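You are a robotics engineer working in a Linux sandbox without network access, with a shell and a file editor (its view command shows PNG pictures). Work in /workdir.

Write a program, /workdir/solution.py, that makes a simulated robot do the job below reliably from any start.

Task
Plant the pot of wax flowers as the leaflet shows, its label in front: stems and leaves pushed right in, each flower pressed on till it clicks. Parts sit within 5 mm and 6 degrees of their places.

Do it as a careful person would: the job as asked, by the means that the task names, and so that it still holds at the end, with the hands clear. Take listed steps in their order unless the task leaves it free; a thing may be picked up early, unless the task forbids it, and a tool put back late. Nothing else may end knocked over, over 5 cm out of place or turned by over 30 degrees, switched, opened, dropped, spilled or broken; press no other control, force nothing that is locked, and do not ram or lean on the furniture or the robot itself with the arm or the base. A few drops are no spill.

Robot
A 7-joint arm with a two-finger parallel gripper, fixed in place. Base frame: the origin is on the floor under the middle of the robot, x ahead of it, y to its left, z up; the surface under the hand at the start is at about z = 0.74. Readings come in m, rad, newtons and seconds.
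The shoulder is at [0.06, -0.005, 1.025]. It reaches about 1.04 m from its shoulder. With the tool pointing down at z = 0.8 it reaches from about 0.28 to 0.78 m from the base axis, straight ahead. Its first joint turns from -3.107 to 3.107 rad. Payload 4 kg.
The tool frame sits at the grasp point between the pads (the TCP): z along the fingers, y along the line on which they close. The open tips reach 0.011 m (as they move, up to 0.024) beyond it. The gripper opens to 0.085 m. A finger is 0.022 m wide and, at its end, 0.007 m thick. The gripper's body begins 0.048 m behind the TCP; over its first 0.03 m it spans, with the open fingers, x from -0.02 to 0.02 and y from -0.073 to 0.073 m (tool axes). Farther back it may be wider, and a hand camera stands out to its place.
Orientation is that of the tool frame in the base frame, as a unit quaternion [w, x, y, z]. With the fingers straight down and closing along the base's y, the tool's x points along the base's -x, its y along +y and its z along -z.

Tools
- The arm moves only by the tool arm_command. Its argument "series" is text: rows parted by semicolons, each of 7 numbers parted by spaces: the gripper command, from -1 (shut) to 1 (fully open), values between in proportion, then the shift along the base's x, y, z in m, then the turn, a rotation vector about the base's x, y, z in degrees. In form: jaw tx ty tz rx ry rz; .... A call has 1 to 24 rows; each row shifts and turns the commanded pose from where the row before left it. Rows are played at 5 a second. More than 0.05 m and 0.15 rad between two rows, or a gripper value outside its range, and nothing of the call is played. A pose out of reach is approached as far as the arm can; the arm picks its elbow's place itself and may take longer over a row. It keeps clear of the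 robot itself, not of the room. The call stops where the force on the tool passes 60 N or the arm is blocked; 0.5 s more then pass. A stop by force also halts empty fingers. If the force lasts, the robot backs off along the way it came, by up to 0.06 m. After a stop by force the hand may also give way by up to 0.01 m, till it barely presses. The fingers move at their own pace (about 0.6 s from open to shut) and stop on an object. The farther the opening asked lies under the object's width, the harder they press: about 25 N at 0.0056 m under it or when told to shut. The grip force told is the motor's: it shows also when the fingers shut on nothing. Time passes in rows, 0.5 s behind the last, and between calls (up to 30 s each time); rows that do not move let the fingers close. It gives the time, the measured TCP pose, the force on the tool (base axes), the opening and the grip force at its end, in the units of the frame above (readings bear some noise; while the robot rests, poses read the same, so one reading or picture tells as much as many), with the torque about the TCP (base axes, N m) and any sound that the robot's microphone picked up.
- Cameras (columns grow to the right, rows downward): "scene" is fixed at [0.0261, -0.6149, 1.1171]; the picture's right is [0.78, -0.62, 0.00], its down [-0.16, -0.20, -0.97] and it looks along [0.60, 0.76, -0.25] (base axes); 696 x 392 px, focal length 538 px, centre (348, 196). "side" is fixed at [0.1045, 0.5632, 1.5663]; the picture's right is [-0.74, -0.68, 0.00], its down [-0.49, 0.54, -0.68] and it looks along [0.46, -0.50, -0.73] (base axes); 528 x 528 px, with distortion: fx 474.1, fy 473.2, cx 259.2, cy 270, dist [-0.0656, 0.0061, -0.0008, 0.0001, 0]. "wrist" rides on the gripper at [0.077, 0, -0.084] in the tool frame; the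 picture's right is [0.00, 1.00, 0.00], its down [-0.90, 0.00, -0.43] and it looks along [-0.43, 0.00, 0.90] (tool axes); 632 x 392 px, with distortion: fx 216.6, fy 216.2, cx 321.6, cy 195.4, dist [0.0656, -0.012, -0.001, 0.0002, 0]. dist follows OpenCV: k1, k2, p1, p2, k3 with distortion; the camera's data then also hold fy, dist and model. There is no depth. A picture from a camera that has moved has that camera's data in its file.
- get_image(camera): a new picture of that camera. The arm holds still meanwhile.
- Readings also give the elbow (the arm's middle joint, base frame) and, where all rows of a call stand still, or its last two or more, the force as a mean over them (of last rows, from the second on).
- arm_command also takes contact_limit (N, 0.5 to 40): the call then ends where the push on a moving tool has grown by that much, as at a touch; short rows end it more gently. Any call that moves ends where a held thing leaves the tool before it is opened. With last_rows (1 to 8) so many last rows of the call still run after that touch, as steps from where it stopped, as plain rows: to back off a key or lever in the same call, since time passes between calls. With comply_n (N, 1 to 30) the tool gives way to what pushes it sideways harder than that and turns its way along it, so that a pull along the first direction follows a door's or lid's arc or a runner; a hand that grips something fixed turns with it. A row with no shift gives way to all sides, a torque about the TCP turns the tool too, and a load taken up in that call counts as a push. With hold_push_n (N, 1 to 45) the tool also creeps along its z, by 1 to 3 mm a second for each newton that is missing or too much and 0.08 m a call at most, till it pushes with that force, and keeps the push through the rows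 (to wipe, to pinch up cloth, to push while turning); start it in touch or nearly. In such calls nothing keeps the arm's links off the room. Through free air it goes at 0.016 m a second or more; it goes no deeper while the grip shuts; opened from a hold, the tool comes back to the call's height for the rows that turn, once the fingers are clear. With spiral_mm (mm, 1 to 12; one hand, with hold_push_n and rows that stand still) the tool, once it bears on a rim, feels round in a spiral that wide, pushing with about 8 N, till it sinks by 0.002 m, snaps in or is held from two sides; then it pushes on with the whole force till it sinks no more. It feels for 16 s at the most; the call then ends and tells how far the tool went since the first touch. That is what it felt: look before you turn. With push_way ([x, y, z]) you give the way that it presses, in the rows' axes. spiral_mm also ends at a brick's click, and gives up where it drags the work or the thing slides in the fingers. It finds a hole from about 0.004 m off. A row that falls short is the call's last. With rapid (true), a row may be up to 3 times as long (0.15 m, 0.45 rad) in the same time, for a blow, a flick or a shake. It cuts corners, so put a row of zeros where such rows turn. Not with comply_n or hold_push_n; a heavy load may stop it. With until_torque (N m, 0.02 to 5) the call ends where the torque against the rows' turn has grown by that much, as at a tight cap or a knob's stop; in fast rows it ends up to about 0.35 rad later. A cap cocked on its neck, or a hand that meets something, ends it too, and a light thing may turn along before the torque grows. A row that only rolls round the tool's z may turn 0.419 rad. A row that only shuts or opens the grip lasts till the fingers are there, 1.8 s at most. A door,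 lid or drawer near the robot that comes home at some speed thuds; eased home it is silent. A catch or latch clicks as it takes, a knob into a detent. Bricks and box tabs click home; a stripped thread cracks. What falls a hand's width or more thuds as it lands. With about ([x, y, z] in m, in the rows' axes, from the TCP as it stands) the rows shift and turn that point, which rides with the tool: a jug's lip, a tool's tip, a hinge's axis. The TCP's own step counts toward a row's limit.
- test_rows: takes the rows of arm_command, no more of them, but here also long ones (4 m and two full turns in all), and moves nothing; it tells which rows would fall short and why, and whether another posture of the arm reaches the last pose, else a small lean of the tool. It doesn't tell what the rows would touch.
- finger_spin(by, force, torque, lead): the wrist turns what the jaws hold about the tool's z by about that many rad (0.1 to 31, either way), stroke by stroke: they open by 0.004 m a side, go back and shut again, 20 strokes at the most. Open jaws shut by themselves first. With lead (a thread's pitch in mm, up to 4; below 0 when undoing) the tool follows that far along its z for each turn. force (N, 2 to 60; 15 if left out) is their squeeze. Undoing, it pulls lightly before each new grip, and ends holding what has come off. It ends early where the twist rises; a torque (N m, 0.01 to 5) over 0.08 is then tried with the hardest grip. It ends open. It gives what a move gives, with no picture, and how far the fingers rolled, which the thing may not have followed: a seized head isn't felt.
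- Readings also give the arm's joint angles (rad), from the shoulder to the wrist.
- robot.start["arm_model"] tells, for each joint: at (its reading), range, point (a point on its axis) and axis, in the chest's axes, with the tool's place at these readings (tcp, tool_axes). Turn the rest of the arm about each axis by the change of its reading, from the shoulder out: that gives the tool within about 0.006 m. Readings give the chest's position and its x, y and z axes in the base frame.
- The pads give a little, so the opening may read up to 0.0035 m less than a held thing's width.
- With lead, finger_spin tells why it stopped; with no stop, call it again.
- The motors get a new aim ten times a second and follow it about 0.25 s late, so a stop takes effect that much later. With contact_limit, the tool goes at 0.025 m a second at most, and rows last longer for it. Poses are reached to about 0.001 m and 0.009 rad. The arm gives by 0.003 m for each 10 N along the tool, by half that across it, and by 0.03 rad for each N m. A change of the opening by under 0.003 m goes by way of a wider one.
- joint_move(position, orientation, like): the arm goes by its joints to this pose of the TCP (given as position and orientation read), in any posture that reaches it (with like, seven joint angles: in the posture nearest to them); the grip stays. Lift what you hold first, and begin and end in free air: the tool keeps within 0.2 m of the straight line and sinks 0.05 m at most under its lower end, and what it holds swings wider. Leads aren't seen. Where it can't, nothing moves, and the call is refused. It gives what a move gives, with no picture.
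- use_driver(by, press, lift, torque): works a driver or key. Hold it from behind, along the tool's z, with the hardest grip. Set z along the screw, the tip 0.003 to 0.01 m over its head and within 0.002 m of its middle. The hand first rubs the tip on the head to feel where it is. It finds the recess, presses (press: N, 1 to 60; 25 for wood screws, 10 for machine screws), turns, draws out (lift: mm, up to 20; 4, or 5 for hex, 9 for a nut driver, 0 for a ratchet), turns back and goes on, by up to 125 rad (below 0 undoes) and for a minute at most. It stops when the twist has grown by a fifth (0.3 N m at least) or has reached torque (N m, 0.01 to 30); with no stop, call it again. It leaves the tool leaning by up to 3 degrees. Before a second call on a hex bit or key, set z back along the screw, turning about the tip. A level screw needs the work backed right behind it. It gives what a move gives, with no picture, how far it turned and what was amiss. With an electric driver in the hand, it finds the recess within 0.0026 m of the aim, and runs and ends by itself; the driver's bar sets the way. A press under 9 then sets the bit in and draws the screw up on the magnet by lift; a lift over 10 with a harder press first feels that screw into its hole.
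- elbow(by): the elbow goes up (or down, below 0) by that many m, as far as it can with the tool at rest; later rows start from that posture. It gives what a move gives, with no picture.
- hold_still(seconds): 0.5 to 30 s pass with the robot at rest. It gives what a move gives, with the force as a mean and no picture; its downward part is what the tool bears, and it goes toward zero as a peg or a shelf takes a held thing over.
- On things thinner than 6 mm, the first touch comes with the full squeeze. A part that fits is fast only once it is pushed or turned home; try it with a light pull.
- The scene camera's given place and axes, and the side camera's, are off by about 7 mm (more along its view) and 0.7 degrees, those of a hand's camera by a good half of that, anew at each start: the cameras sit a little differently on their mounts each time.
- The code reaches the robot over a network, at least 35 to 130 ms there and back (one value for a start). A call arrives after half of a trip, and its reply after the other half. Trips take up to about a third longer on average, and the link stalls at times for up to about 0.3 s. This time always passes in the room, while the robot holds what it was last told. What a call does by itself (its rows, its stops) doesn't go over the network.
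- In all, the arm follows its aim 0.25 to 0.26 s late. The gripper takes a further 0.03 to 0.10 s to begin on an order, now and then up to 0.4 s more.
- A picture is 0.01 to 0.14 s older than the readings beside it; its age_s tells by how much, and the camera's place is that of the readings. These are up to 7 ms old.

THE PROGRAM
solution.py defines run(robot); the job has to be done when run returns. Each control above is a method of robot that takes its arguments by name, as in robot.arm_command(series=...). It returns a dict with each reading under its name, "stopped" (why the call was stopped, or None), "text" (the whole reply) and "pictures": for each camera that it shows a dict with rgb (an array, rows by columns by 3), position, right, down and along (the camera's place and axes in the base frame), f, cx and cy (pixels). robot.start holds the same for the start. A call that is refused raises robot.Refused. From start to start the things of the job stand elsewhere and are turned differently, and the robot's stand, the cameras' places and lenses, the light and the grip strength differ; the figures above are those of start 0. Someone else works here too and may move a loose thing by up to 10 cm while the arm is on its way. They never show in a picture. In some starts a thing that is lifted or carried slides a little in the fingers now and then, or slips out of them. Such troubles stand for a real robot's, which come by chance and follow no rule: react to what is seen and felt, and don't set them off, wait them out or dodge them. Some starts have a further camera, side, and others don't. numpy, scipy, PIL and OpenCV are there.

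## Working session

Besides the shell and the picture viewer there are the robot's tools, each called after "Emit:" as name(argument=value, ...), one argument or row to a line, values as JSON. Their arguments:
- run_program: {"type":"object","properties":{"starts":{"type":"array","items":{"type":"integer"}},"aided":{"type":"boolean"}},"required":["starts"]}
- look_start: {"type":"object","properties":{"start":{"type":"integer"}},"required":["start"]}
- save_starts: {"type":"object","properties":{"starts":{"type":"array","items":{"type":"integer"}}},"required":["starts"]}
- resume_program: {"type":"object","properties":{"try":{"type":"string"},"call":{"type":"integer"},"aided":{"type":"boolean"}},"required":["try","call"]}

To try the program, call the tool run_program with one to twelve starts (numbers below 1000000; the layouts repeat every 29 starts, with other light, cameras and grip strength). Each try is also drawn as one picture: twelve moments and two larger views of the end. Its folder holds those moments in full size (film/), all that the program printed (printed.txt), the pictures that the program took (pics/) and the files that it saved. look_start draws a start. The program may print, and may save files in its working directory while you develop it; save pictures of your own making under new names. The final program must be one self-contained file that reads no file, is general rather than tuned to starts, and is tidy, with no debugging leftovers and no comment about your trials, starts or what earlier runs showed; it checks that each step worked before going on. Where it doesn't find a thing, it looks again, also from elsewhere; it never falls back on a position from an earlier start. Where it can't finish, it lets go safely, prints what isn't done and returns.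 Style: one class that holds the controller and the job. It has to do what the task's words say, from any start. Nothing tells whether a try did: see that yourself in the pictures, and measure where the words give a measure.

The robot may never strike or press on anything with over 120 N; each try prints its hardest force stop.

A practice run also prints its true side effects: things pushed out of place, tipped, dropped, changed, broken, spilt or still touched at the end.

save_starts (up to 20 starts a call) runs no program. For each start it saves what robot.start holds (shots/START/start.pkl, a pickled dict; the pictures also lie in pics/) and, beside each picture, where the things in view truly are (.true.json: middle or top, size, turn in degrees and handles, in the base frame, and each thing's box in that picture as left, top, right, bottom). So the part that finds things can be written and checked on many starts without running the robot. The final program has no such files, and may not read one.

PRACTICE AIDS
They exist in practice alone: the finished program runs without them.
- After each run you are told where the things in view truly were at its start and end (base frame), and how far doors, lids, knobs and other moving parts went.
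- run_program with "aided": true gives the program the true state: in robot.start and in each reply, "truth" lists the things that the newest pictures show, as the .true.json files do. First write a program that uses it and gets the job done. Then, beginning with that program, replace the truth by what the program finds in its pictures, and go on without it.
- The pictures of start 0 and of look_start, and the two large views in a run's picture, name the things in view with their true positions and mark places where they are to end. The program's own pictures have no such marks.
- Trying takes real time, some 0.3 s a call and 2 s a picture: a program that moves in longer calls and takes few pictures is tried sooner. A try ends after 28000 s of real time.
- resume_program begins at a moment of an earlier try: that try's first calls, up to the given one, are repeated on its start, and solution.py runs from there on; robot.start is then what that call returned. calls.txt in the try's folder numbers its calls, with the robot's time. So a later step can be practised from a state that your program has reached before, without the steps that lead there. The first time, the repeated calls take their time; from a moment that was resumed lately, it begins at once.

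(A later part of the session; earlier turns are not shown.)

```bash
cd /workdir && grep -n "DROP" runs/041_start2020/log.txt; sed -n '270,368p' runs/041_start2020/log.txt | cut -c1-150
```

```text
32:!! DROP long stem from pot [0.02 0.07 0.27] t208 c116 p45
95:!! DROP medium stem from pot [0.02 0.08 0.22] t432 c259 p92
264:!! DROP orange head from pot [-0.03 -0.08  0.14] t1050 c649 p207
    holder 0.74
 found 4 True t1092 c681 p219 12 views
    leaf True [0.711 0.226 0.745] [0.6 0.6 0.0] tilt 90/90 yaw -1
    leaf True [0.386 0.203 0.745] [0.2 0.6 0.0] tilt 90/90 yaw -0
    orange head False [0.52  0.021 0.74 ] !![-0.4 0.8 0.0] tilt 0/136 yaw 98
    red head False [ 0.613 -0.278  0.74 ] [0.8 0.6 0.5] tilt 0/0
  pot fit [-0.1 0.6 -0.9] 0.0 [0.87 0.69 0.72 0.83] [3.9 2.9 7.0 2.9 0.1 -3.0] t1115 c692 p223
  inspected orange head False [0.5 -0.0 1.1] tilt 135/136 yaw 113 0.90 3 t1138 c703 p226
    tracked [-0.8 0.3 3.0] tilt 136/136 yaw 115 0.94 moved 4.0 t1149 c709 p227
    pot score [0.34 0.01]
    leaflet 0.79
    holder 0.76
 found 4 True t1194 c741 p239 12 views
    leaf True [0.711 0.226 0.745] [0.8 0.7 0.0] tilt 90/90 yaw -1
    leaf True [0.385 0.203 0.745] [0.0 0.9 0.0] tilt 90/90 yaw -0
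    orange head False [0.52  0.021 0.74 ] !![-0.3 0.6 0.0] tilt 0/136 yaw 98
    red head False [ 0.613 -0.278  0.74 ] [0.9 0.8 0.5] tilt 0/0
  pot fit [-0.2 0.5 -0.8] 0.0 [0.9  0.69 0.69 0.83] [3.8 2.9 7.0 2.5 0.5 -3.0] t1217 c752 p243
  inspected orange head False [1.1 -0.2 1.0] tilt 129/136 yaw 103 0.91 3 t1240 c763 p246
    tracked [-0.4 -1.7 2.4] tilt 129/136 yaw 98 0.93 moved 3.3 t1251 c769 p247
    pot score [0.35 0.01]
    leaflet 0.83
    holder 0.75
 found 4 True t1298 c801 p259 12 views
    leaf True [0.711 0.225 0.745] [0.4 0.3 0.0] tilt 90/90 yaw -1
    leaf True [0.385 0.203 0.745] [0.0 0.4 0.0] tilt 90/90 yaw -0
    orange head False [0.519 0.021 0.74 ] !![-0.8 0.1 0.0] tilt 0/136 yaw 100
    red head False [ 0.612 -0.279  0.74 ] [0.2 0.4 0.5] tilt 0/0
  pot fit [-0.0 0.6 -0.7] 0.1 [0.83 0.66 0.69 0.84] [4.0 2.9 7.0 2.6 0.4 -2.9] t1321 c812 p263
  inspected orange head False [0.7 -0.7 0.9] tilt 130/136 yaw 105 0.92 3 t1346 c826 p266
    tracked [-0.2 -1.1 2.2] tilt 130/136 yaw 101 0.93 moved 3.1 t1356 c831 p267
    pot score [0.33 0.01]
    leaflet 0.80
    holder 0.74
 found 4 True t1401 c862 p279 12 views
    leaf True [0.711 0.226 0.745] [0.6 1.0 0.0] tilt 90/90 yaw -1
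    leaf True [0.385 0.203 0.745] [-0.2 0.9 0.0] tilt 90/90 yaw -0
    orange head False [0.52  0.022 0.74 ] !![-0.3 1.1 0.0] tilt 0/136 yaw 100
    red head False [ 0.613 -0.278  0.74 ] [0.6 0.8 0.5] tilt 0/0
  pot fit [-0.1 0.5 -0.8] -0.1 [0.86 0.67 0.66 0.85] [4.0 3.1 6.9 3.4 0.1 -3.1] t1425 c873 p283
  inspected orange head False [0.7 -0.5 1.3] tilt 134/136 yaw 109 0.90 3 t1450 c887 p286
    tracked [-0.4 -0.9 2.5] tilt 132/136 yaw 106 0.93 moved 3.6 t1461 c893 p287
    pot score [0.31 0.01]
    leaflet 0.80
    holder 0.74
 found 4 True t1508 c925 p299 12 views
    leaf True [0.711 0.226 0.745] [0.6 1.1 0.0] tilt 90/90 yaw -1
    leaf True [0.385 0.203 0.745] [-0.1 0.9 0.0] tilt 90/90 yaw -0
    orange head False [0.52  0.022 0.74 ] !![-0.9 1.2 0.0] tilt 0/136 yaw 100
    red head False [ 0.613 -0.278  0.74 ] [0.8 0.8 0.5] tilt 0/0
  pot fit [-0.2 0.5 -0.8] 0.5 [0.87 0.72 0.67 0.81] [4.0 3.2 6.9 3.3 -0.1 -3.6] t1532 c936 p303
  inspected orange head False [-0.1 -0.4 1.1] tilt 133/136 yaw 109 0.93 3 t1557 c950 p306
    tracked [-0.3 -0.4 2.5] tilt 132/136 yaw 107 0.93 moved 3.7 t1569 c956 p307
    pot score [0.35 0.01]
    leaflet 0.80
    holder 0.76
 found 4 True t1617 c989 p319 12 views
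    leaf True [0.711 0.226 0.745] [0.6 0.7 0.0] tilt 90/90 yaw -1
    leaf True [0.385 0.203 0.745] [0.0 0.4 0.0] tilt 90/90 yaw -0
    orange head False [0.52  0.022 0.74 ] !![-0.9 0.9 0.0] tilt 0/136 yaw 101
    red head False [ 0.613 -0.278  0.74 ] [0.7 0.8 0.5] tilt 0/0
  pot fit [-0.1 0.7 -0.8] -0.0 [0.86 0.71 0.68 0.87] [4.0 3.3 6.8 3.7 0.0 -3.2] t1642 c1000 p323
  inspected orange head False [0.2 0.0 1.4] tilt 133/136 yaw 110 0.92 3 t1667 c1014 p326
    tracked [-0.6 -0.6 2.6] tilt 131/136 yaw 105 0.93 moved 3.8 t1679 c1020 p327
    pot score [0.34 0.01]
    leaflet 0.83
    holder 0.75
 found 4 True t1726 c1051 p339 12 views
    leaf True [0.711 0.226 0.745] [1.0 0.7 0.0] tilt 90/90 yaw -1
    leaf True [0.386 0.203 0.745] [0.3 0.6 0.0] tilt 90/90 yaw -0
    orange head False [0.52  0.022 0.74 ] !![-0.6 1.1 0.0] tilt 0/136 yaw 100
    red head False [ 0.613 -0.278  0.74 ] [0.9 0.6 0.5] tilt 0/0
  pot fit [-0.0 0.7 -0.9] -0.1 [0.89 0.72 0.71 0.82] [3.8 3.3 7.0 3.6 0.4 -3.0] t1750 c1062 p343
  inspected orange head False [0.4 0.2 1.3] tilt 134/136 yaw 109 0.91 3 t1775 c1076 p346
    tracked [-0.6 -0.3 2.9] tilt 132/136 yaw 106 0.94 moved 3.8 t1786 c1082 p347
    pot score [0.34 0.01]
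    leaflet 0.80
    holder 0.74
 found 4 True t1832 c1114 p359 12 views
    leaf True [0.711 0.226 0.745] [0.6 0.7 0.0] tilt 90/90 yaw -1
    leaf True [0.385 0.203 0.745] [-0.0 0.4 0.0] tilt 90/90 yaw -0
    orange head False [0.52  0.022 0.74 ] !![-0.5 0.4 0.0] tilt 0/136 yaw 101
    red head False [ 0.613 -0.278  0.74 ] [0.6 0.6 0.5] tilt 0/0
  pot fit [-0.1 0.5 -1.0] 0.5 [0.83 0.71 0.7  0.83] [3.8 3.3 7.1 3.9 0.4 -3.1] t1856 c1125 p363
  inspected orange head False [0.7 -0.1 0.7] tilt 131/136 yaw 106 0.90 3 t1880 c1139 p366
    tracked [-0.4 -1.2 2.8] tilt 131/136 yaw 103 0.94 moved 3.4 t1892 c1145 p367
    pot score [0.33 0.01]
    leaflet 0.80
    holder 0.74
 found 4 True t1940 c1176 p379 12 views
    leaf True [0.711 0.226 0.745] [0.8 0.7 0.0] tilt 90/90 yaw -1
    leaf True [0.385 0.203 0.745] [0.2 0.8 0.0] tilt 90/90 yaw -0
    orange head False [0.521 0.022 0.74 ] !![-0.1 0.4 0.0] tilt 0/136 yaw 101
    red head False [ 0.613 -0.278  0.74 ] [0.8 0.6 0.5] tilt 0/0
  pot fit [-0.1 0.6 -0.9] -0.6 [0.88 0.69 0.71 0.82] [3.9 3.0 6.9 3.3 0.4 -2.9] t1962 c1187 p383
  inspected orange head False [0.5 -0.4 1.0] tilt 134/136 yaw 109 0.92 3 t1987 c1200 p386
    tracked [-0.2 -1.0 2.7] tilt 133/136 yaw 107 0.93 moved 3.5 t1998 c1206 p387
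## Not done: orange head (back left); red head (centre); leaf (left); leaf (right).
END t2010 c1211 p387
```

```bash
cd /workdir && cat /tmp/t13.py /tmp/t15.py dev/heads.py dev/at.py dev/rp.py /tmp/ed.py; python /tmp/t13.py 041_start2020 703 716
```

```text
import sys; sys.path.insert(0,'/workdir/dev')
from rp import *
R=replies(sys.argv[1])
for i in range(int(sys.argv[2]),int(sys.argv[3])):
    n,k,o=R[i]
    if isinstance(o,dict) and "position" in o: print(i,n,o['position'],o['width'],o['gripper_force'],o['ft_force'],str(o['stopped'])[:50],k.get('series','')[:50],k.get('contact_limit'))
import sys,glob,re; sys.path.insert(0,'/workdir/dev')
from rp import *
run,a,b=sys.argv[1],int(sys.argv[2]),int(sys.argv[3]); ims=[]
F=sorted(glob.glob(f'runs/{run}/pics/*_wrist.png'),key=lambda f:int(re.findall(r'/(\d+)_wrist',f)[0]))
for f in F:
    n=int(re.findall(r'/(\d+)_wrist',f)[0])
    if a<=n<=b:
        im=cv2.imread(f)[:,:,::-1].copy(); im=cv2.resize(im[20:340,120:520],None,fx=.9,fy=.9,interpolation=cv2.INTER_AREA); cv2.putText(im,str(n),(5,18),0,.6,(255,255,0),2); ims.append(im)
tile(ims,4,'pics/a.png')
"""Collects the close inspections of heads: state, views, prior, truth."""
exec(open('dev/at.py').read())
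import copy
C=[]
for run in sys.argv[1:]:
    s=At(run); N=[n for n in s.by('inspect')]; groups=[]
    for n in N:
        if groups and groups[-1][-1]==n-1 and len(groups[-1])<3: groups[-1].append(n)
        else: groups.append([n])
    for g in groups:
        V=[s.goto(n) for n in g]
        if len(V)<2: continue
        def aim(p): return sum(np.linalg.norm(s.project(v,p.foot+p.axis*LENGTH[p.kind]/2)-[321,195]) for v in V)
        p=min(s.loose,key=aim)
        if family(p.kind)!='head': continue
        T=[]
        for n in g: s.T=s.S[n]['T']; T.append(s.near(p.kind,p.foot))
        T=[t for t in T if t]
        if not T: continue
        moved=np.ptp([t['centre'] for t in T],axis=0).max(); t=T[-1]
        if np.linalg.norm(t['centre']-p.foot)>0.05: continue
        C.append(dict(run=run,g=g,V=V,p=p,t=t,moved=moved,d={k:getattr(s,k) for k in KEEP}))
pickle.dump(C,open('/tmp/heads.pkl','wb'))
for i,c in enumerate(C):
    if c['t']['tilt']>3: print(i,c['run'],c['g'][0],c['p'].kind,c['t']['tilt'],c['t']['yaw'],c['t']['centre'],'moved %.0f'%(c['moved']*1000))
print(len(C))
import sys; sys.path.insert(0,'/workdir/dev')
from rp import *
exec(compile(''.join(open(f'/workdir/src/{f}.py').read() for f in ('a_head','b_arm','c_plan','d_see','e_job')),'all','exec'))
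np.set_printoptions(precision=4,suppress=True,linewidth=200)
def mm(v): return '['+' '.join('%.1f'%(x*1000) for x in v)+']'
class At(Florist):
    def __init__(s,run):
        s.run=run; s.S=snapshots(run); s.F=picfiles(run); s.D={}
        class R:
            start=replies(run)[0][2]; Refused=Replay.Refused
            def get_image(r,camera): return dict(s.S[s.n]['state'],pictures={'wrist':dict(s.S[s.n]['picture'],rgb=cv2.imread(s.F[s.n])[:,:,::-1].copy())})
        super().__init__(R())
    def goto(s,n):
        import copy
        s.n=n; s.__dict__.update({k:copy.deepcopy(s.S[n].get(k,[])) for k in KEEP}); s.fixwalls(); s.T=s.S[n]['T']; v=s.look(); v.n=n; return v
    def fixwalls(s):
        if not s.walls and len(s.backdrop):
            b=s.backdrop[:1008,:3].reshape(36,28,3); n=unit((b[0,-1]-b[0,0])*[1,1,0]); f=b[:,0].mean(0)-0.014*n
            s.walls=[(-w,-w@f-far) for w,far in ((n,WALL_BEHIND),(np.cross(UP,n),WALL_LEFT))]
    def debug(s,*a): s.D[a[0]]=a[1:]
    def near(s,kind,c): return min((t for t in s.T if t['kind']==kind),key=lambda t:np.linalg.norm(t['centre']-c),default=None)
    def by(s,name): return [n for n,d in s.S.items() if name in d['by']]
    def draw(s,v,bodies,half=(60,50),sc=4,at=None,gain=1.):
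        c=s.project(v,at if at is not None else bodies[0].place+bodies[0].axes@np.vstack([p.points for p in bodies[0].pieces]).mean(0)).round()+.5
        im=np.ascontiguousarray(crop(v.rgb*gain,*c,2*half[0],2*half[1],sc).clip(0,255).astype(np.uint8))
        for b in bodies:
            for pc,_,px,_,_ in s.outline(v,b):
                for q in (px-c+half)*sc-.5: cv2.circle(im,q.round().astype(int).tolist(),1,(255,0,255) if pc.shade=='green' else (0,255,255),-1)
        return im
import sys,pickle,glob,cv2,os,time,numpy as np
sys.path.insert(0,'/workdir/dev')
from data import tile,crop
def replies(run):
    f=open(f'/workdir/runs/{run}/replies.pkl','rb'); R=[]
    while True:
        try: R.append(pickle.load(f))
        except EOFError: return R
def picfiles(run): return sorted(glob.glob(f'/workdir/runs/{run}/pics/*wrist.png'),key=lambda f:int(f.split('/')[-1].split('_')[0]))
class Stop(BaseException): pass
class Replay:
    class Refused(Exception): pass
    def __init__(s,run,upto=None): s.R=replies(run); s.F=picfiles(run); s.start=s.R[0][2]; s.n=0; s.pics=0; s.upto=upto
    def __getattr__(s,name):
        def call(**k):
            s.n+=1
            if s.n>=len(s.R) or s.upto and s.n>s.upto: raise Stop()
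            nm,kk,o=s.R[s.n]
            assert nm==name,(s.n,nm,name)
            if isinstance(o,str): raise s.Refused(o)
            if name=='get_image':
                s.pics+=1; o=dict(o,pictures={'wrist':dict(o['pictures']['wrist'],rgb=cv2.imread(s.F[s.pics])[:,:,::-1].copy())})
            return o
        return call
def module(run=None):
    src=open(f'/workdir/runs/{run}/solution.py' if run else '/workdir/solution.py').read().replace("open('log.txt','w')","open('/tmp/replay_log.txt','w')")
    g={'__name__':'sol'}; exec(compile(src,'sol','exec'),g); return g
KEEP=('nooks','walls','state','opening','mount','mount_doubt','white','corner','table','pot','home','pot_yaw','backdrop','holder','field','bare','loose','planted','pushed','held','pot_lost','stale','surveys')
def snapshots(run):
    """State of the controller just before each picture, by replay of the run's own program."""
    f=f'/tmp/snap_{run}.pkl'
    if os.path.exists(f): return pickle.load(open(f,'rb'))
    import copy,inspect
    g=module(run); S={}
    class Snap(g.get('Clumsy',g['Logged'])):
        def look(s):
            v=super().look(); d={k:getattr(s,k,[]) for k in KEEP}
            d['state']={k:x for k,x in s.state.items() if k!='pictures'}
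            d['loose']=[g['SimpleNamespace'](**{**vars(p),'views':[],'seen':[w.n for w in p.views]}) for p in s.loose]; d['planted']=list(s.planted); d['pushed']=set(s.pushed)
            d['held']=s.held and g['SimpleNamespace'](**{**vars(s.held),'view':None,'seen':getattr(getattr(s.held,'view',None),'n',None)})
            d['by']=[fr.function for fr in inspect.stack(0)[1:6]]; d['call']=s.robot.n; d['T']=s.T; d['picture']={k:x for k,x in s.state['pictures']['wrist'].items() if k!='rgb'}
            S[v.n]=d; return v
    s=Snap(Replay(run))
    try: s.work()
    except Stop: pass
    except Exception as e: print('ended',run,repr(e)[:80])
    pickle.dump(S,open(f,'wb')); return S
if __name__=='__main__':
    for r in sys.argv[1:]: t=time.time(); print(r,len(snapshots(r)),round(time.time()-t))
def sub(f,old,new,count=1):
    p=f'/workdir/src/{f}.py'; s=open(p).read()
    assert old in s,(f,old)
    assert count==0 or s.count(old)==count,(f,old,s.count(old))
    open(p,'w').write(s.replace(old,new))
def between(f,a,b,new):
    p=f'/workdir/src/{f}.py'; s=open(p).read(); i=s.index(a); j=s.index(b,i) if b else len(s)
    open(p,'w').write(s[:i]+new+s[j:])
704 arm_command [0.5425, -0.0039, 0.9061] 0.0018 0.0 [-0.4, -0.3, -0.3] None -0.95294 0.00000 0.00000 0.00000 0.00000 0.00000 0 None
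705 joint_move [0.5421, -0.0038, 0.9662] 0.0018 0.0 [-0.8, -0.2, 0.5] None  None
706 joint_move [0.6737, -0.0215, 1.2381] 0.0018 0.1 [-0.3, 0.3, 0.4] None  None
707 joint_move [0.5167, 0.0134, 0.9122] 0.0018 0.1 [0.0, -0.4, 0.0] None  None
708 joint_move [0.5165, 0.013, 0.8521] 0.0018 0.2 [0.0, 0.4, -1.5] None  None
710 arm_command [0.5173, 0.0147, 0.8132] 0.0018 0.1 [0.5, -0.2, 0.1] None -0.95294 0.00004 0.00020 -0.01922 -0.12566 0.00779 None
711 arm_command [0.5167, 0.0132, 0.7978] 0.0019 0.4 [0.0, -0.5, 0.4] stopped in row 8: the force on the tool changed by -0.95294 -0.00009 -0.00016 -0.00294 0.01258 -0.025 3
712 arm_command [0.4831, -0.0249, 0.7713] 0.0019 0.0 [0.2, 0.2, -0.2] None -0.95294 0.00000 0.00000 0.00000 0.00000 0.00000 0 None
713 arm_command [0.484, -0.0254, 0.8456] 0.0019 0.1 [0.2, -0.3, 0.0] None -0.95294 0.00000 0.00000 0.01500 0.00000 0.00000 0 None
714 arm_command [0.4841, -0.0253, 0.8457] 0.0061 0.1 [0.0, 0.5, 0.3] None -0.85882 0.00000 0.00000 0.00000 0.00000 0.00000 0 None
715 joint_move [0.4862, -0.1085, 0.9237] 0.0061 0.2 [-1.0, 0.3, -0.2] None  None
```

```bash
cd /workdir && sed -n 1,420p src/d_see.py
```

```text
    # ------------------------------------------------------------------ pictures

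    def look(self):
        """A new picture from the wrist camera, freed of distortion."""
        reply = self.robot.get_image(camera="wrist")
        self.take({**self.state, **reply})
        picture = reply["pictures"]["wrist"]
        lens = np.array([[picture["f"], 0, picture["cx"]],
                         [0, picture.get("fy", picture["f"]), picture["cy"]], [0, 0, 1]], float)
        size = picture["rgb"].shape[1::-1]
        source = cv2.initUndistortRectifyMap(lens, np.array(picture.get("dist", np.zeros(5)), float),
                                             None, lens, size, cv2.CV_32FC1)
        rgb = cv2.remap(picture["rgb"].astype(np.float32), *source, cv2.INTER_CUBIC, borderMode=cv2.BORDER_REPLICATE)
        axes = frame(np.array(picture["along"], float), np.array(picture["down"], float))
        view = SimpleNamespace(rgb=np.maximum(rgb, 0), lens=lens, eye=np.array(picture["position"], float), axes=axes,
                               free=cv2.remap(np.ones(size[::-1], np.uint8), *source, cv2.INTER_NEAREST),
                               load=np.empty((0, 4)), maps={})
        if self.held is not None:
            view.load = self.spheres(self.held.kind, self.tcp + self.axes @ self.held.foot, self.axes @ self.held.axis)
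        for low, high in list(zip(*self.hand_boxes(self.state["width"])))[:12]:
            self.blot(view, view.free, self.tcp + np.array(list(product(*zip(low, high)))) @ self.axes.T)
        return view

    def camera(self, view, mount=None):
        """Place and axes of the camera, corrected for how it sits on its mount."""
        mount = self.mount if mount is None else mount
        return view.eye + view.axes @ mount[:3], view.axes @ turn(mount[3:6])

    def project(self, view, points, mount=None):
        eye, axes = self.camera(view, mount)
        rays = (points - eye) @ (axes @ view.lens.T)
        return rays[..., :2] / np.maximum(rays[..., 2:], 0.002)

    def blot(self, view, mask, points, value=0):
        """Paints over the part of a mask in which a convex body appears."""
        cv2.fillConvexPoly(mask, cv2.convexHull(np.round(self.project(view, points)).astype(np.int32)), value)

    def flatten(self, view, picture, height):
        """A picture laid onto the plan's grid at this height over the table."""
        eye, axes = self.camera(view)
        origin = np.r_[self.corner, self.table + height] - eye
        mapping = view.lens @ axes.T @ np.column_stack([[0, CELL, 0], [CELL, 0, 0], origin])
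        return cv2.warpPerspective(picture, mapping, (CELLS, CELLS), flags=cv2.INTER_LINEAR | cv2.WARP_INVERSE_MAP)

    def shade(self, view, name):
        """How strongly each pixel shows a colour or a pattern. "table" takes in glare, "bare" does not."""
        if name not in view.maps:
            red, green, blue = cv2.split((view.rgb / self.white + 0.03).astype(np.float32))
            tint = np.log(red / green) + 1j * np.log(blue / green)
            light = np.log(red + green + blue)
            if name in TINTS:
                hue, strength = TINTS[name]
                off = np.abs(np.angle(tint * np.exp(-1j * hue)))
                shade = (ramp(off, 24 * DEG, 12 * DEG) * ramp(np.abs(tint) / strength, 0.3, 0.65)
                         * ramp(np.abs(tint) / strength, 2.2, 1.7))
            elif name in ("white head", "print"):
                grain = blur(np.minimum(np.abs(light - blur(light, 2)), 0.12) * ramp(np.abs(tint), 0.2, 0.13), 2)
                shade = ramp(grain, 0.012, 0.035) * ramp(blur(np.clip(tint.imag, -0.05, 0.1), 2), -0.01, 0.02)
            elif name == "sprig":
                shade = ramp((green - np.maximum(red, blue)) / (0.25 * green + 0.08), 0.1, 0.35)
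                shade = cv2.morphologyEx(shade, cv2.MORPH_TOPHAT, np.ones((35, 35)))
            else:
                shade = {"green": (green - np.maximum(red, blue)) / 0.17,
                         "rim": (red - (green + blue) / 2) / 0.3, "light": light / 0.4,
                         "soil": ramp(light, 0.5, 0.2) * ramp(tint.real, 0.05, 0.15),
                         "coloured": ramp(np.abs(tint), 0.1, 0.2), "bare": ramp(np.abs(tint), 0.075, 0.055),
                         "table": ramp(np.abs(tint) - 0.6 * np.maximum(light - 1.13, 0), 0.075, 0.055)}[name]
            view.maps[name] = shade.astype(np.float32)
        return view.maps[name]

    def consensus(self, views, pictures, height, quorum=1.5):
        """The mean of the views' pictures on the grid at this height; less where few views see it."""
        total, count = sum(self.flatten(view, cv2.merge([picture * view.free, view.free.astype(np.float32)]), height)
                           for view, picture in zip(views, pictures)).transpose(2, 0, 1)
        return total / np.maximum(count, quorum)

    def plan_of(self, views, name, height, quorum=1.5):
        return self.consensus(views, [self.shade(view, name) for view in views], height, quorum)

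    def on_grid(self, cells, height):
        """The points that belong to these cells, at this height over the table."""
        cells = np.asarray(cells)
        return np.concatenate([self.corner + cells * CELL, np.full(cells.shape[:-1] + (1,), self.table + height)], -1)

    # ------------------------------------------------------------------ outlines

    @staticmethod
    def piece(shade, points, slack=0.0004, sign=1, facing=0):
        """A convex piece of a body that stands out in a shade; its edge is true to within slack.

        With facing, only the edge toward (+1) or away from (-1) the camera shows.
        """
        return SimpleNamespace(shade=shade, points=np.vstack(points), slack=slack, sign=sign, facing=facing)

    def part_body(self, kind, foot, axis, across=None, hidden=0.0):
        """A part as convex pieces, less the length that is hidden at its foot."""
        def turned(*profile):
            return [circle(UP * along, UP, radius, 20) for along, radius in profile]

        length = LENGTH[kind]
        if family(kind) == "head":
            pieces = [self.piece("green", turned((0.0, BASE), (BASE_HEIGHT, BASE))),
                      self.piece(kind, turned(*PETAL_SHAPE[kind]), slack=0.002)]
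        else:
            pieces = [self.piece("green", turned((hidden + 0.001, 0.0028), (length - 0.02, 0.0028)))]
        if kind == "leaf":
            blade = [circle(np.zeros(3), way, 1.0, 24) * BLADE_SIZE + UP * BLADE_AT for way in np.eye(3)]
            pieces.append(self.piece("green", blade, slack=0.0006))
        elif family(kind) == "stem":
            pieces += [self.piece("green", turned(*np.add(shape, (length, 0)))) for shape in (COLLAR_SHAPE, PEG_SHAPE)]
        if across is None:
            across = UP if abs(axis[2]) < 0.9 else ACROSS
        return SimpleNamespace(pieces=pieces, place=foot, axes=frame(axis, across), solid=True)

    def pot_body(self, place, yaw, rings=True):
        """The edges of the pot's rim and of its sockets' rings."""
        pieces = [self.piece("rim", [circle(np.zeros(3), UP, RIM_OUTER, 90)], facing=-1),
                  self.piece("rim", [circle(np.zeros(3), UP, RIM_INNER, 90)], sign=-1, facing=1)]
        for bearing, distance, tilt in SOCKETS.values() if rings else ():
            axis = level(bearing) * np.sin(tilt) + UP * np.cos(tilt)
            pieces.append(self.piece("rim", [circle(level(bearing) * distance, axis, RING, 20)]))
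        return SimpleNamespace(pieces=pieces, place=place, axes=turn(UP * yaw), solid=False)

    def outline(self, view, body):
        """For each piece, the visible stretch of the body's outline: points, pixels, outward normals."""
        eye = (self.camera(view)[0] - body.place) @ body.axes
        hulls = []
        for piece in body.pieces:
            pixels = self.project(view, body.place + piece.points @ body.axes.T)
            order = cv2.convexHull(pixels.astype(np.float32), returnPoints=False)[:, 0]
            sides = pixels[np.roll(order, -1)] - pixels[order]
            lengths = np.linalg.norm(sides, axis=1) + 1e-9
            hulls.append((piece, piece.points[order], pixels[order], sides[:, ::-1] * [1, -1] / lengths[:, None],
                          lengths, np.linalg.norm(piece.points.mean(0) - eye)))
        for piece, corners, _, normals, lengths, distance in hulls:
            steps = np.arange(0, lengths.sum(), max(1.5, lengths.sum() / 160))
            side, share = np.divmod(np.interp(steps, np.r_[0, np.cumsum(lengths)], np.arange(len(lengths) + 1)), 1)
            side = side.astype(int)
            points = corners[side] + share[:, None] * (np.roll(corners, -1, 0) - corners)[side]
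            pixels = self.project(view, body.place + points @ body.axes.T)
            toward_eye = (points * (eye - points))[:, :2].sum(1)
            shown = (sample(view.free, pixels) > 0.99) & (piece.facing * toward_eye > -5e-4)
            for other, _, vertices, outward, _, other_distance in hulls if body.solid else ():
                if other is not piece and (other.shade == piece.shade or other_distance < distance):
                    shown &= (pixels @ outward.T - (vertices * outward).sum(1)).max(1) > 1
            if shown.any():
                yield piece, points[shown], pixels[shown], normals[side[shown]], view.lens[0, 0] / distance

    def contrast(self, views, body, least=0.0):
        """Sums along a body's outline by how much the step in its shades (1 at most) exceeds least."""
        total = 0.0
        for view in views:
            for piece, _, pixels, normals, scale in self.outline(view, body):
                shade, span = self.shade(view, piece.shade), normals * (1 + piece.slack * scale)
                step = piece.sign * (sample(shade, pixels - span) - sample(shade, pixels + span))
                total += (np.tanh(2 * step) - least).sum()
        return total

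    def edges(self, view, body, reach):
        """Seeks each outline point's edge within reach pixels: points, normals, edge pixels, precision."""
        for piece, points, pixels, normals, scale in self.outline(view, body):
            slack = 0.4 + piece.slack * scale
            offsets = np.arange(-reach - 2 * slack, reach + 2 * slack, 0.25)
            line, span = pixels[:, None] + offsets[:, None] * normals[:, None], normals[:, None] * (0.4 + slack / 2)
            shade = self.shade(view, piece.shade)
            steps = piece.sign * (sample(shade, line - span) - sample(shade, line + span))
            best = (steps * (1 - 0.4 * (offsets / offsets[0]) ** 2)).argmax(1).clip(1, len(offsets) - 2)
            before, peak, after = (steps[np.arange(len(best)), best + k] for k in (-1, 0, 1))
            bend = np.maximum(2 * peak - before - after, 1e-3)
            shift = offsets[best] + 0.125 * np.clip((after - before) / bend, -4, 4)
            yield (points, normals, pixels + shift[:, None] * normals, np.full(len(best), slack),
                   ramp(peak, 0.05, 0.15) * (best > 1) * (best < len(offsets) - 2))

    def align(self, views, body, moves, reaches=REACHES):
        """Moves a body till its outline lies on the views' edges; gives the share of it that does.

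        Each row of moves is a likely error: a shift, a turn and, optionally, a change of the mount.
        """
        moves = np.array([np.r_[move, np.zeros(12 - len(move))] for move in moves])
        start, values = (body.place, body.axes, self.mount), np.zeros(len(moves))

        def posed(amounts):
            change = amounts @ moves
            return start[0] + change[:3], turn(change[3:6]) @ start[1], start[2] + change[6:]

        def misses(amounts):
            place, axes, mount = posed(amounts)
            return np.concatenate([
                ((self.project(view, place + points @ axes.T, mount) - pixels) * normals).sum(1) / slack
                for view, (points, normals, pixels, slack, _) in found])

        for reach in reaches:
            found = [(view, list(self.edges(view, body, reach))) for view in views]
            found = [(view, [np.concatenate(column) for column in zip(*rows)]) for view, rows in found if rows]
            if not found:
                return 0.0
            sure = np.concatenate([columns[4] for _, columns in found])
            miss = misses(values)
            slopes = np.column_stack([misses(values + 0.01 * step) - miss for step in np.eye(len(values))]) / 0.01
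            change = np.zeros(len(values))
            for width in np.geomspace(2 * reach, 0.8, 8):
                weighted = slopes.T * 0.25 * sure / (1 + ((miss + slopes @ change) / width) ** 2) ** 2
                change = -np.linalg.solve(weighted @ slopes + np.eye(len(values)), weighted @ miss + values)
            values = values + change
            body.place, body.axes, self.mount = posed(values)
        return (sure * (np.abs(misses(values)) < 1.5)).sum() / (len(sure) + 5)

    def support(self, views, body):
        """The share of a body's outline that lies on the views' edges."""
        return self.align(views, body, [np.zeros(3)], (1.5,))

    def without(self, view, things):
        """A view in which these spheres are masked."""
        free = view.free.copy()
        eye, axes = self.camera(view)
        depths = (things[:, :3] - eye) @ axes[:, 2]
        for pixel, radius, depth in zip(np.round(self.project(view, things[:, :3])), things[:, 3], depths):
            if depth > 0.01:
                cv2.circle(free, pixel.astype(int).tolist(), int(2.5 + radius * view.lens[0, 0] / depth), 0, -1)
        return SimpleNamespace(**{**vars(view), "free": free})

    # ------------------------------------------------------------------- the pot

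    def spot_pot(self, views):
        """Where a dark disc with a clay rim shows best on the grid, the leaflet's drawings aside; or None."""
        views = [self.without(view, self.backdrop) for view in views]
        soil, clay = (self.plan_of(views, name, POT_HEIGHT, quorum=1) for name in ("soil", "clay"))
        score = ((ring_mean(soil, 0, 0.05) - ring_mean(soil, 0.066, 0.08))
                 * (ring_mean(clay, 0.052, 0.06) - ring_mean(clay, 0.066, 0.08) / 2))
        self.debug("pot score", score.max(), np.where(np.hypot(*(np.mgrid[:CELLS, :CELLS] - np.reshape(summit(score), (2, 1, 1)))) > 25, score, 0).max())
        return self.on_grid(summit(score), POT_HEIGHT) if score.max() > 0.1 else None

    def fit_pot(self, views):
        """Measures the pot, and with it the camera's mount; tells whether every view bears that out."""
        def match(yaw):
            self.pot_yaw = yaw
            bodies = [self.pot_body(self.pot, yaw), *map(self.planted_body, self.planted)]
            return sum(self.contrast(bare, body) for body in bodies)

        before, bare = (self.pot, self.pot_yaw, self.mount), [self.without(view, view.load) for view in views]
        moves = [*SHIFTS[:2] * 0.01, SHIFTS[2] * 0.001, *MOUNT_ERRORS * self.mount_doubt]
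        rim = self.pot_body(self.pot, 0.0, rings=False)
        self.align(self.masked(views), rim, moves, (14, 8, 4, 2, 1))
        self.pot = rim.place
        self.pot_yaw = max(self.pot_yaw + np.arange(-90, 90, 2) * DEG, key=match)
        body, views = self.pot_body(self.pot, self.pot_yaw), self.masked(views)
        self.align(views, body, [*moves, TURNS[2] * 0.03], (2.5, 1.5, 1, 1))
        self.pot, self.pot_yaw = body.place, np.arctan2(body.axes[1, 0], body.axes[0, 0])
        supports = [self.support([view], body) for view in views]
        self.debug("pot fit", self.pot, self.pot_yaw / DEG, np.round(supports, 2), self.mount)
        if min(supports) < 0.35:
            self.pot, self.pot_yaw, self.mount = before
        return min(supports) >= 0.35

    def label_score(self, views, place, yaw):
        """Above 0 if the label is on the side that this yaw takes for the front, below if opposite."""
        score = 0.0
        for view, side in product(views, (1, -1)):
            outward = np.array([side * level(yaw + bearing * DEG) for bearing in range(-105, -74, 6)] * 3)
            wall = place + outward * 0.049 - np.outer(np.repeat([0.038, 0.045, 0.052], 6), UP)
            rays, pixels = self.camera(view)[0] - wall, self.project(view, wall)
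            shown = ((rays * outward).sum(1) > 0.65 * rays[:, 2]) & (sample(view.free, pixels) > 0.99)
            score += side * (shown * (0.5 - sample(self.shade(view, "coloured"), pixels))).mean()
        return score

    # ------------------------------------------------------- finding things on the table

    def orient(self, views, bearing):
        """Centres the grid on a bearing and takes the table's colour there as neutral."""
        middle = np.r_[self.shoulder[:2], self.table] + 0.5 * level(bearing)
        self.corner = middle[:2] - CELL * CELLS / 2
        points = np.vstack([circle(middle, UP, radius, 150) for radius in (0.05, 0.1, 0.15, 0.2)])
        colours = np.vstack([np.column_stack([sample(layer, self.project(view, points))
                                              for layer in (*cv2.split(view.rgb), view.free)]) for view in views])
        colours = colours[colours[:, 3] > 0.99, :3] + 1
        self.white = np.median(colours[:, 1]) * np.median(colours / colours[:, 1:2], axis=0)
        for view in views:
            view.maps.clear()

    def rectangle(self, plan, depth, width, bearings, behind):
        """The rectangle that stands out best in a plan: its score, its bearing, the middle of its near side."""
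        rows, columns, found = int(depth / CELL), int(width / CELL), []
        for bearing in bearings:
            mapping = cv2.getRotationMatrix2D((CELLS / 2, CELLS / 2), -bearing / DEG, 1)
            turned = cv2.warpAffine(plan, mapping, plan.shape)
            inside, whole = (cv2.boxFilter(turned, -1, (columns + 2 * rim, rows + rim + rim * behind),
                                           anchor=(columns // 2 + rim, rim), normalize=False) for rim in (0, 10))
            rim_area = (columns + 20) * (rows + 10 + 10 * behind) - rows * columns
            score = inside / (rows * columns) - (whole - inside) / rim_area
            row, column = summit(score)
            cell = (cv2.invertAffineTransform(mapping) @ [column, row - 0.5, 1])[::-1]
            found.append((score.max(), bearing, self.on_grid(cell, 0)))
        return max(found, key=lambda candidate: candidate[0])

    def map_furniture(self, views):
        """Finds the leaflet, the holder and the boxes, and where the table is bare."""
        def sheet(corner, sides, counts):
            shares = np.mgrid[0:1:counts[0] * 1j, 0:1:counts[1] * 1j].reshape(2, -1).T
            return corner + shares @ np.array(sides)

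        width, depth, height = LEAFLET
        score, bearing, front = self.rectangle(ramp(self.plan_of(views, "print", 0.008), 0.1, 0.5), 0.042, width,
                                               self.outward(self.pot) + np.arange(-40, 41, 2) * DEG, behind=False)
        self.debug("leaflet", score, bearing, front)
        side = level(bearing + np.pi / 2) * width
        walls = [(-way, -way @ front - far) for way, far in ((level(bearing), WALL_BEHIND), (unit(side), WALL_LEFT))]
        slope = depth * level(bearing) + height * UP
        leaflet = sheet(front + 0.014 * level(bearing) - side / 2, [side, slope], (36, 28))

        width, depth, height = HOLDER
        match, heading, edge = self.rectangle(self.plan_of(views, "wood", height), depth, width,
                                              np.arange(0, 180, 3) * DEG, behind=True)
        self.debug("holder", match)
        if min(score, match) < 0.35:
            raise Setback("the leaflet and the stem holder were not both seen")
        side, back = level(heading + np.pi / 2) * (width - 0.01), level(heading) * (depth - 0.01)
        holder = sheet(edge + 0.005 * level(heading) - side / 2 + (height - 0.006) * UP, [side, back], (18, 10))

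        self.walls = walls
        self.nooks = front + 0.13 * level(bearing) + np.outer([0.28, -0.28], level(bearing + np.pi / 2))
        table, bare = (self.plan_of(views, name, 0, quorum=0.5) for name in ("table", "bare"))
        cells = self.on_grid(np.moveaxis(np.mgrid[:CELLS, :CELLS], 0, -1), 0)
        behind, aside = (cells - front) @ level(bearing), np.abs((cells - front) @ level(bearing + np.pi / 2))
        boxes = (table < 0.45) & (aside > LEAFLET[0] / 2 + 0.02) & (np.abs(behind - 0.11) < 0.14)
        boxes = binary_fill_holes(cv2.morphologyEx(boxes.astype(np.uint8), cv2.MORPH_CLOSE, disc(0.01)))
        boxes = cv2.morphologyEx(boxes.astype(np.uint8), cv2.MORPH_OPEN, disc(0.028))
        rims = cells[boxes > cv2.erode(boxes, disc(CELL))][::4]
        backdrop = np.vstack([leaflet, cells[::5, ::5][boxes[::5, ::5] > 0] + UP * (BOX_HEIGHT - 0.006)]
                             + [rims + UP * height for height in np.arange(BOX_HEIGHT - 0.006, 0, -0.015)])
        self.backdrop, self.holder = (np.c_[points, np.full(len(points), 0.006)]
                                      for points in (backdrop, np.vstack([holder, holder - 0.016 * UP])))
        reach = np.linalg.norm(cells[..., :2] - self.shoulder[:2], axis=2)
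        taken = cv2.dilate(boxes | self.footprint(leaflet), disc(0.009))
        top = self.footprint(cells[largest_patch(cv2.erode((table > 0.7).astype(np.uint8), disc(0.02)))])
        self.field = (top > taken) & (behind < WALL_BEHIND) & (reach > 0.2) & (reach < 0.98)
        bare = ((bare > 0.6) & self.field & (behind < 0)).astype(np.uint8)
        bare = largest_patch(cv2.morphologyEx(bare, cv2.MORPH_OPEN, disc(0.012)))
        bare = cv2.erode(bare.astype(np.uint8), disc(0.045))
        self.bare = cells[::5, ::5][bare[::5, ::5] > 0]

    def footprint(self, points):
        """The cells of the grid that lie under a convex body."""
        corners = ((points[:, :2] - self.corner) / CELL)[:, ::-1].astype(np.int32)
        return cv2.fillConvexPoly(np.zeros((CELLS, CELLS), np.uint8), cv2.convexHull(corners), 1)

    def over_holder(self, point):
        return np.linalg.norm(self.holder[:, :2] - point[:2], axis=1).min() < 0.01

    def sunk(self, part):
        """How much of a loose part's length is inside the holder or the pot."""
        in_pot = np.linalg.norm(part.foot[:2] - self.pot[:2]) < 0.04
        if part.axis[2] < 0.85 or not (in_pot or self.over_holder(part.foot)):
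            return 0.0
        return max(0.0, (self.table + (POT_HEIGHT if in_pot else HOLDER[2]) - part.foot[2]) / part.axis[2])

    def body_of(self, part):
        return self.part_body(part.kind, part.foot, part.axis, hidden=self.sunk(part))

    def pot_hull(self):
        return np.vstack([circle(self.pot - UP * depth, UP, radius, 24)
                          for depth, radius in ((0, 0.062), (0.016, 0.062), (POT_HEIGHT, 0.046))])

    def masked(self, views, *shown, pot=False):
        """The views with the known parts masked, but for the given loose parts or steps; with pot, that too."""
        things = self.parts(*shown)
        views = [self.without(view, np.vstack([things, view.load])) for view in views]
        for view in views if pot else ():
            self.blot(view, view.free, self.pot_hull())
        return views

    def clear_of(self, views, part):
        """The views with all masked that could hide a loose part or be taken for it."""
        top = max(part.foot[2], part.foot[2] + part.axis[2] * LENGTH[part.kind])
        return self.masked(views, part, pot=top < self.pot[2] - 0.02)

    def refine(self, part, views, doubt=0.003, reaches=REACHES):
        """Fits a loose part to views; a steady one keeps to its rest. Gives the share of its outline seen."""
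        body = self.body_of(part)
        middle = part.axis * LENGTH[part.kind] / 2
        turns = [body.axes[:, 0], body.axes[:, 1]]
        if not part.steady:
            shifts, amount = SHIFTS, 0.15 if family(part.kind) == "head" else 0.08
        elif family(part.kind) == "head":
            shifts, turns, amount = SHIFTS[:2], [], 0.0
        else:
            shifts, turns, amount = (SHIFTS[:2], turns, 0.015) if part.axis[2] > 0.9 else (SHIFTS[:2], [UP], 0.04)
        support = self.align(views, body, [*shifts * doubt, *(amount * pivot(middle, way) for way in turns)], reaches)
        part.foot, part.axis = body.place, body.axes[:, 2]
        return support

    def come_to_rest(self, part):
        """Marks a part as steady if it stands or lies squarely, and puts it exactly so."""
        length, head = LENGTH[part.kind], family(part.kind) == "head"
        middle = part.foot + part.axis * length / 2
        floor = self.table + self.over_holder(part.foot) * (HOLDER[2] if head else HOLDER_FLOOR)
        if part.axis[2] > (0.9 if head else 0.98) and abs(middle[2] - length / 2 - floor) < 0.008:
            part.axis, part.steady = UP if head else part.axis, True
            part.foot = np.r_[(middle - part.axis * length / 2)[:2], floor]
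        elif not head and abs(part.axis[2]) * length < 0.012 and middle[2] < self.table + 0.011:
            part.axis = unit(unit(part.axis * [1, 1, 0]) + UP * (part.kind != "leaf") * (COLLAR - ROD) / length)
            part.foot, part.steady = np.r_[middle[:2], self.table + 0.005] - part.axis * length / 2, True

    def head_middle(self, part, views):
        """The middle of the space near a head that shows its colours in all views."""
        steps = np.mgrid[-11:12, -11:12, -11:12].reshape(3, -1).T
        points = part.foot + part.axis * LENGTH[part.kind] / 2 + 0.003 * steps
        weights = (points[:, 2] > self.table) + 1e-6
        for view in views:
            pixels = self.project(view, points)
            shown = sample(np.maximum(self.shade(view, part.kind), self.shade(view, "sprig")), pixels)
            weights *= np.where(sample(view.free, pixels) > 0.5, shown, 0.4) + 0.01
        return np.average(points, axis=0, weights=weights ** 2)

    def turn_head(self, part, views):
        """Finds which way a head points, by trying it all round about its middle."""
        def gain(head):
            return self.contrast(views, self.body_of(head), 0.25)

        middle = self.head_middle(part, views)
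```

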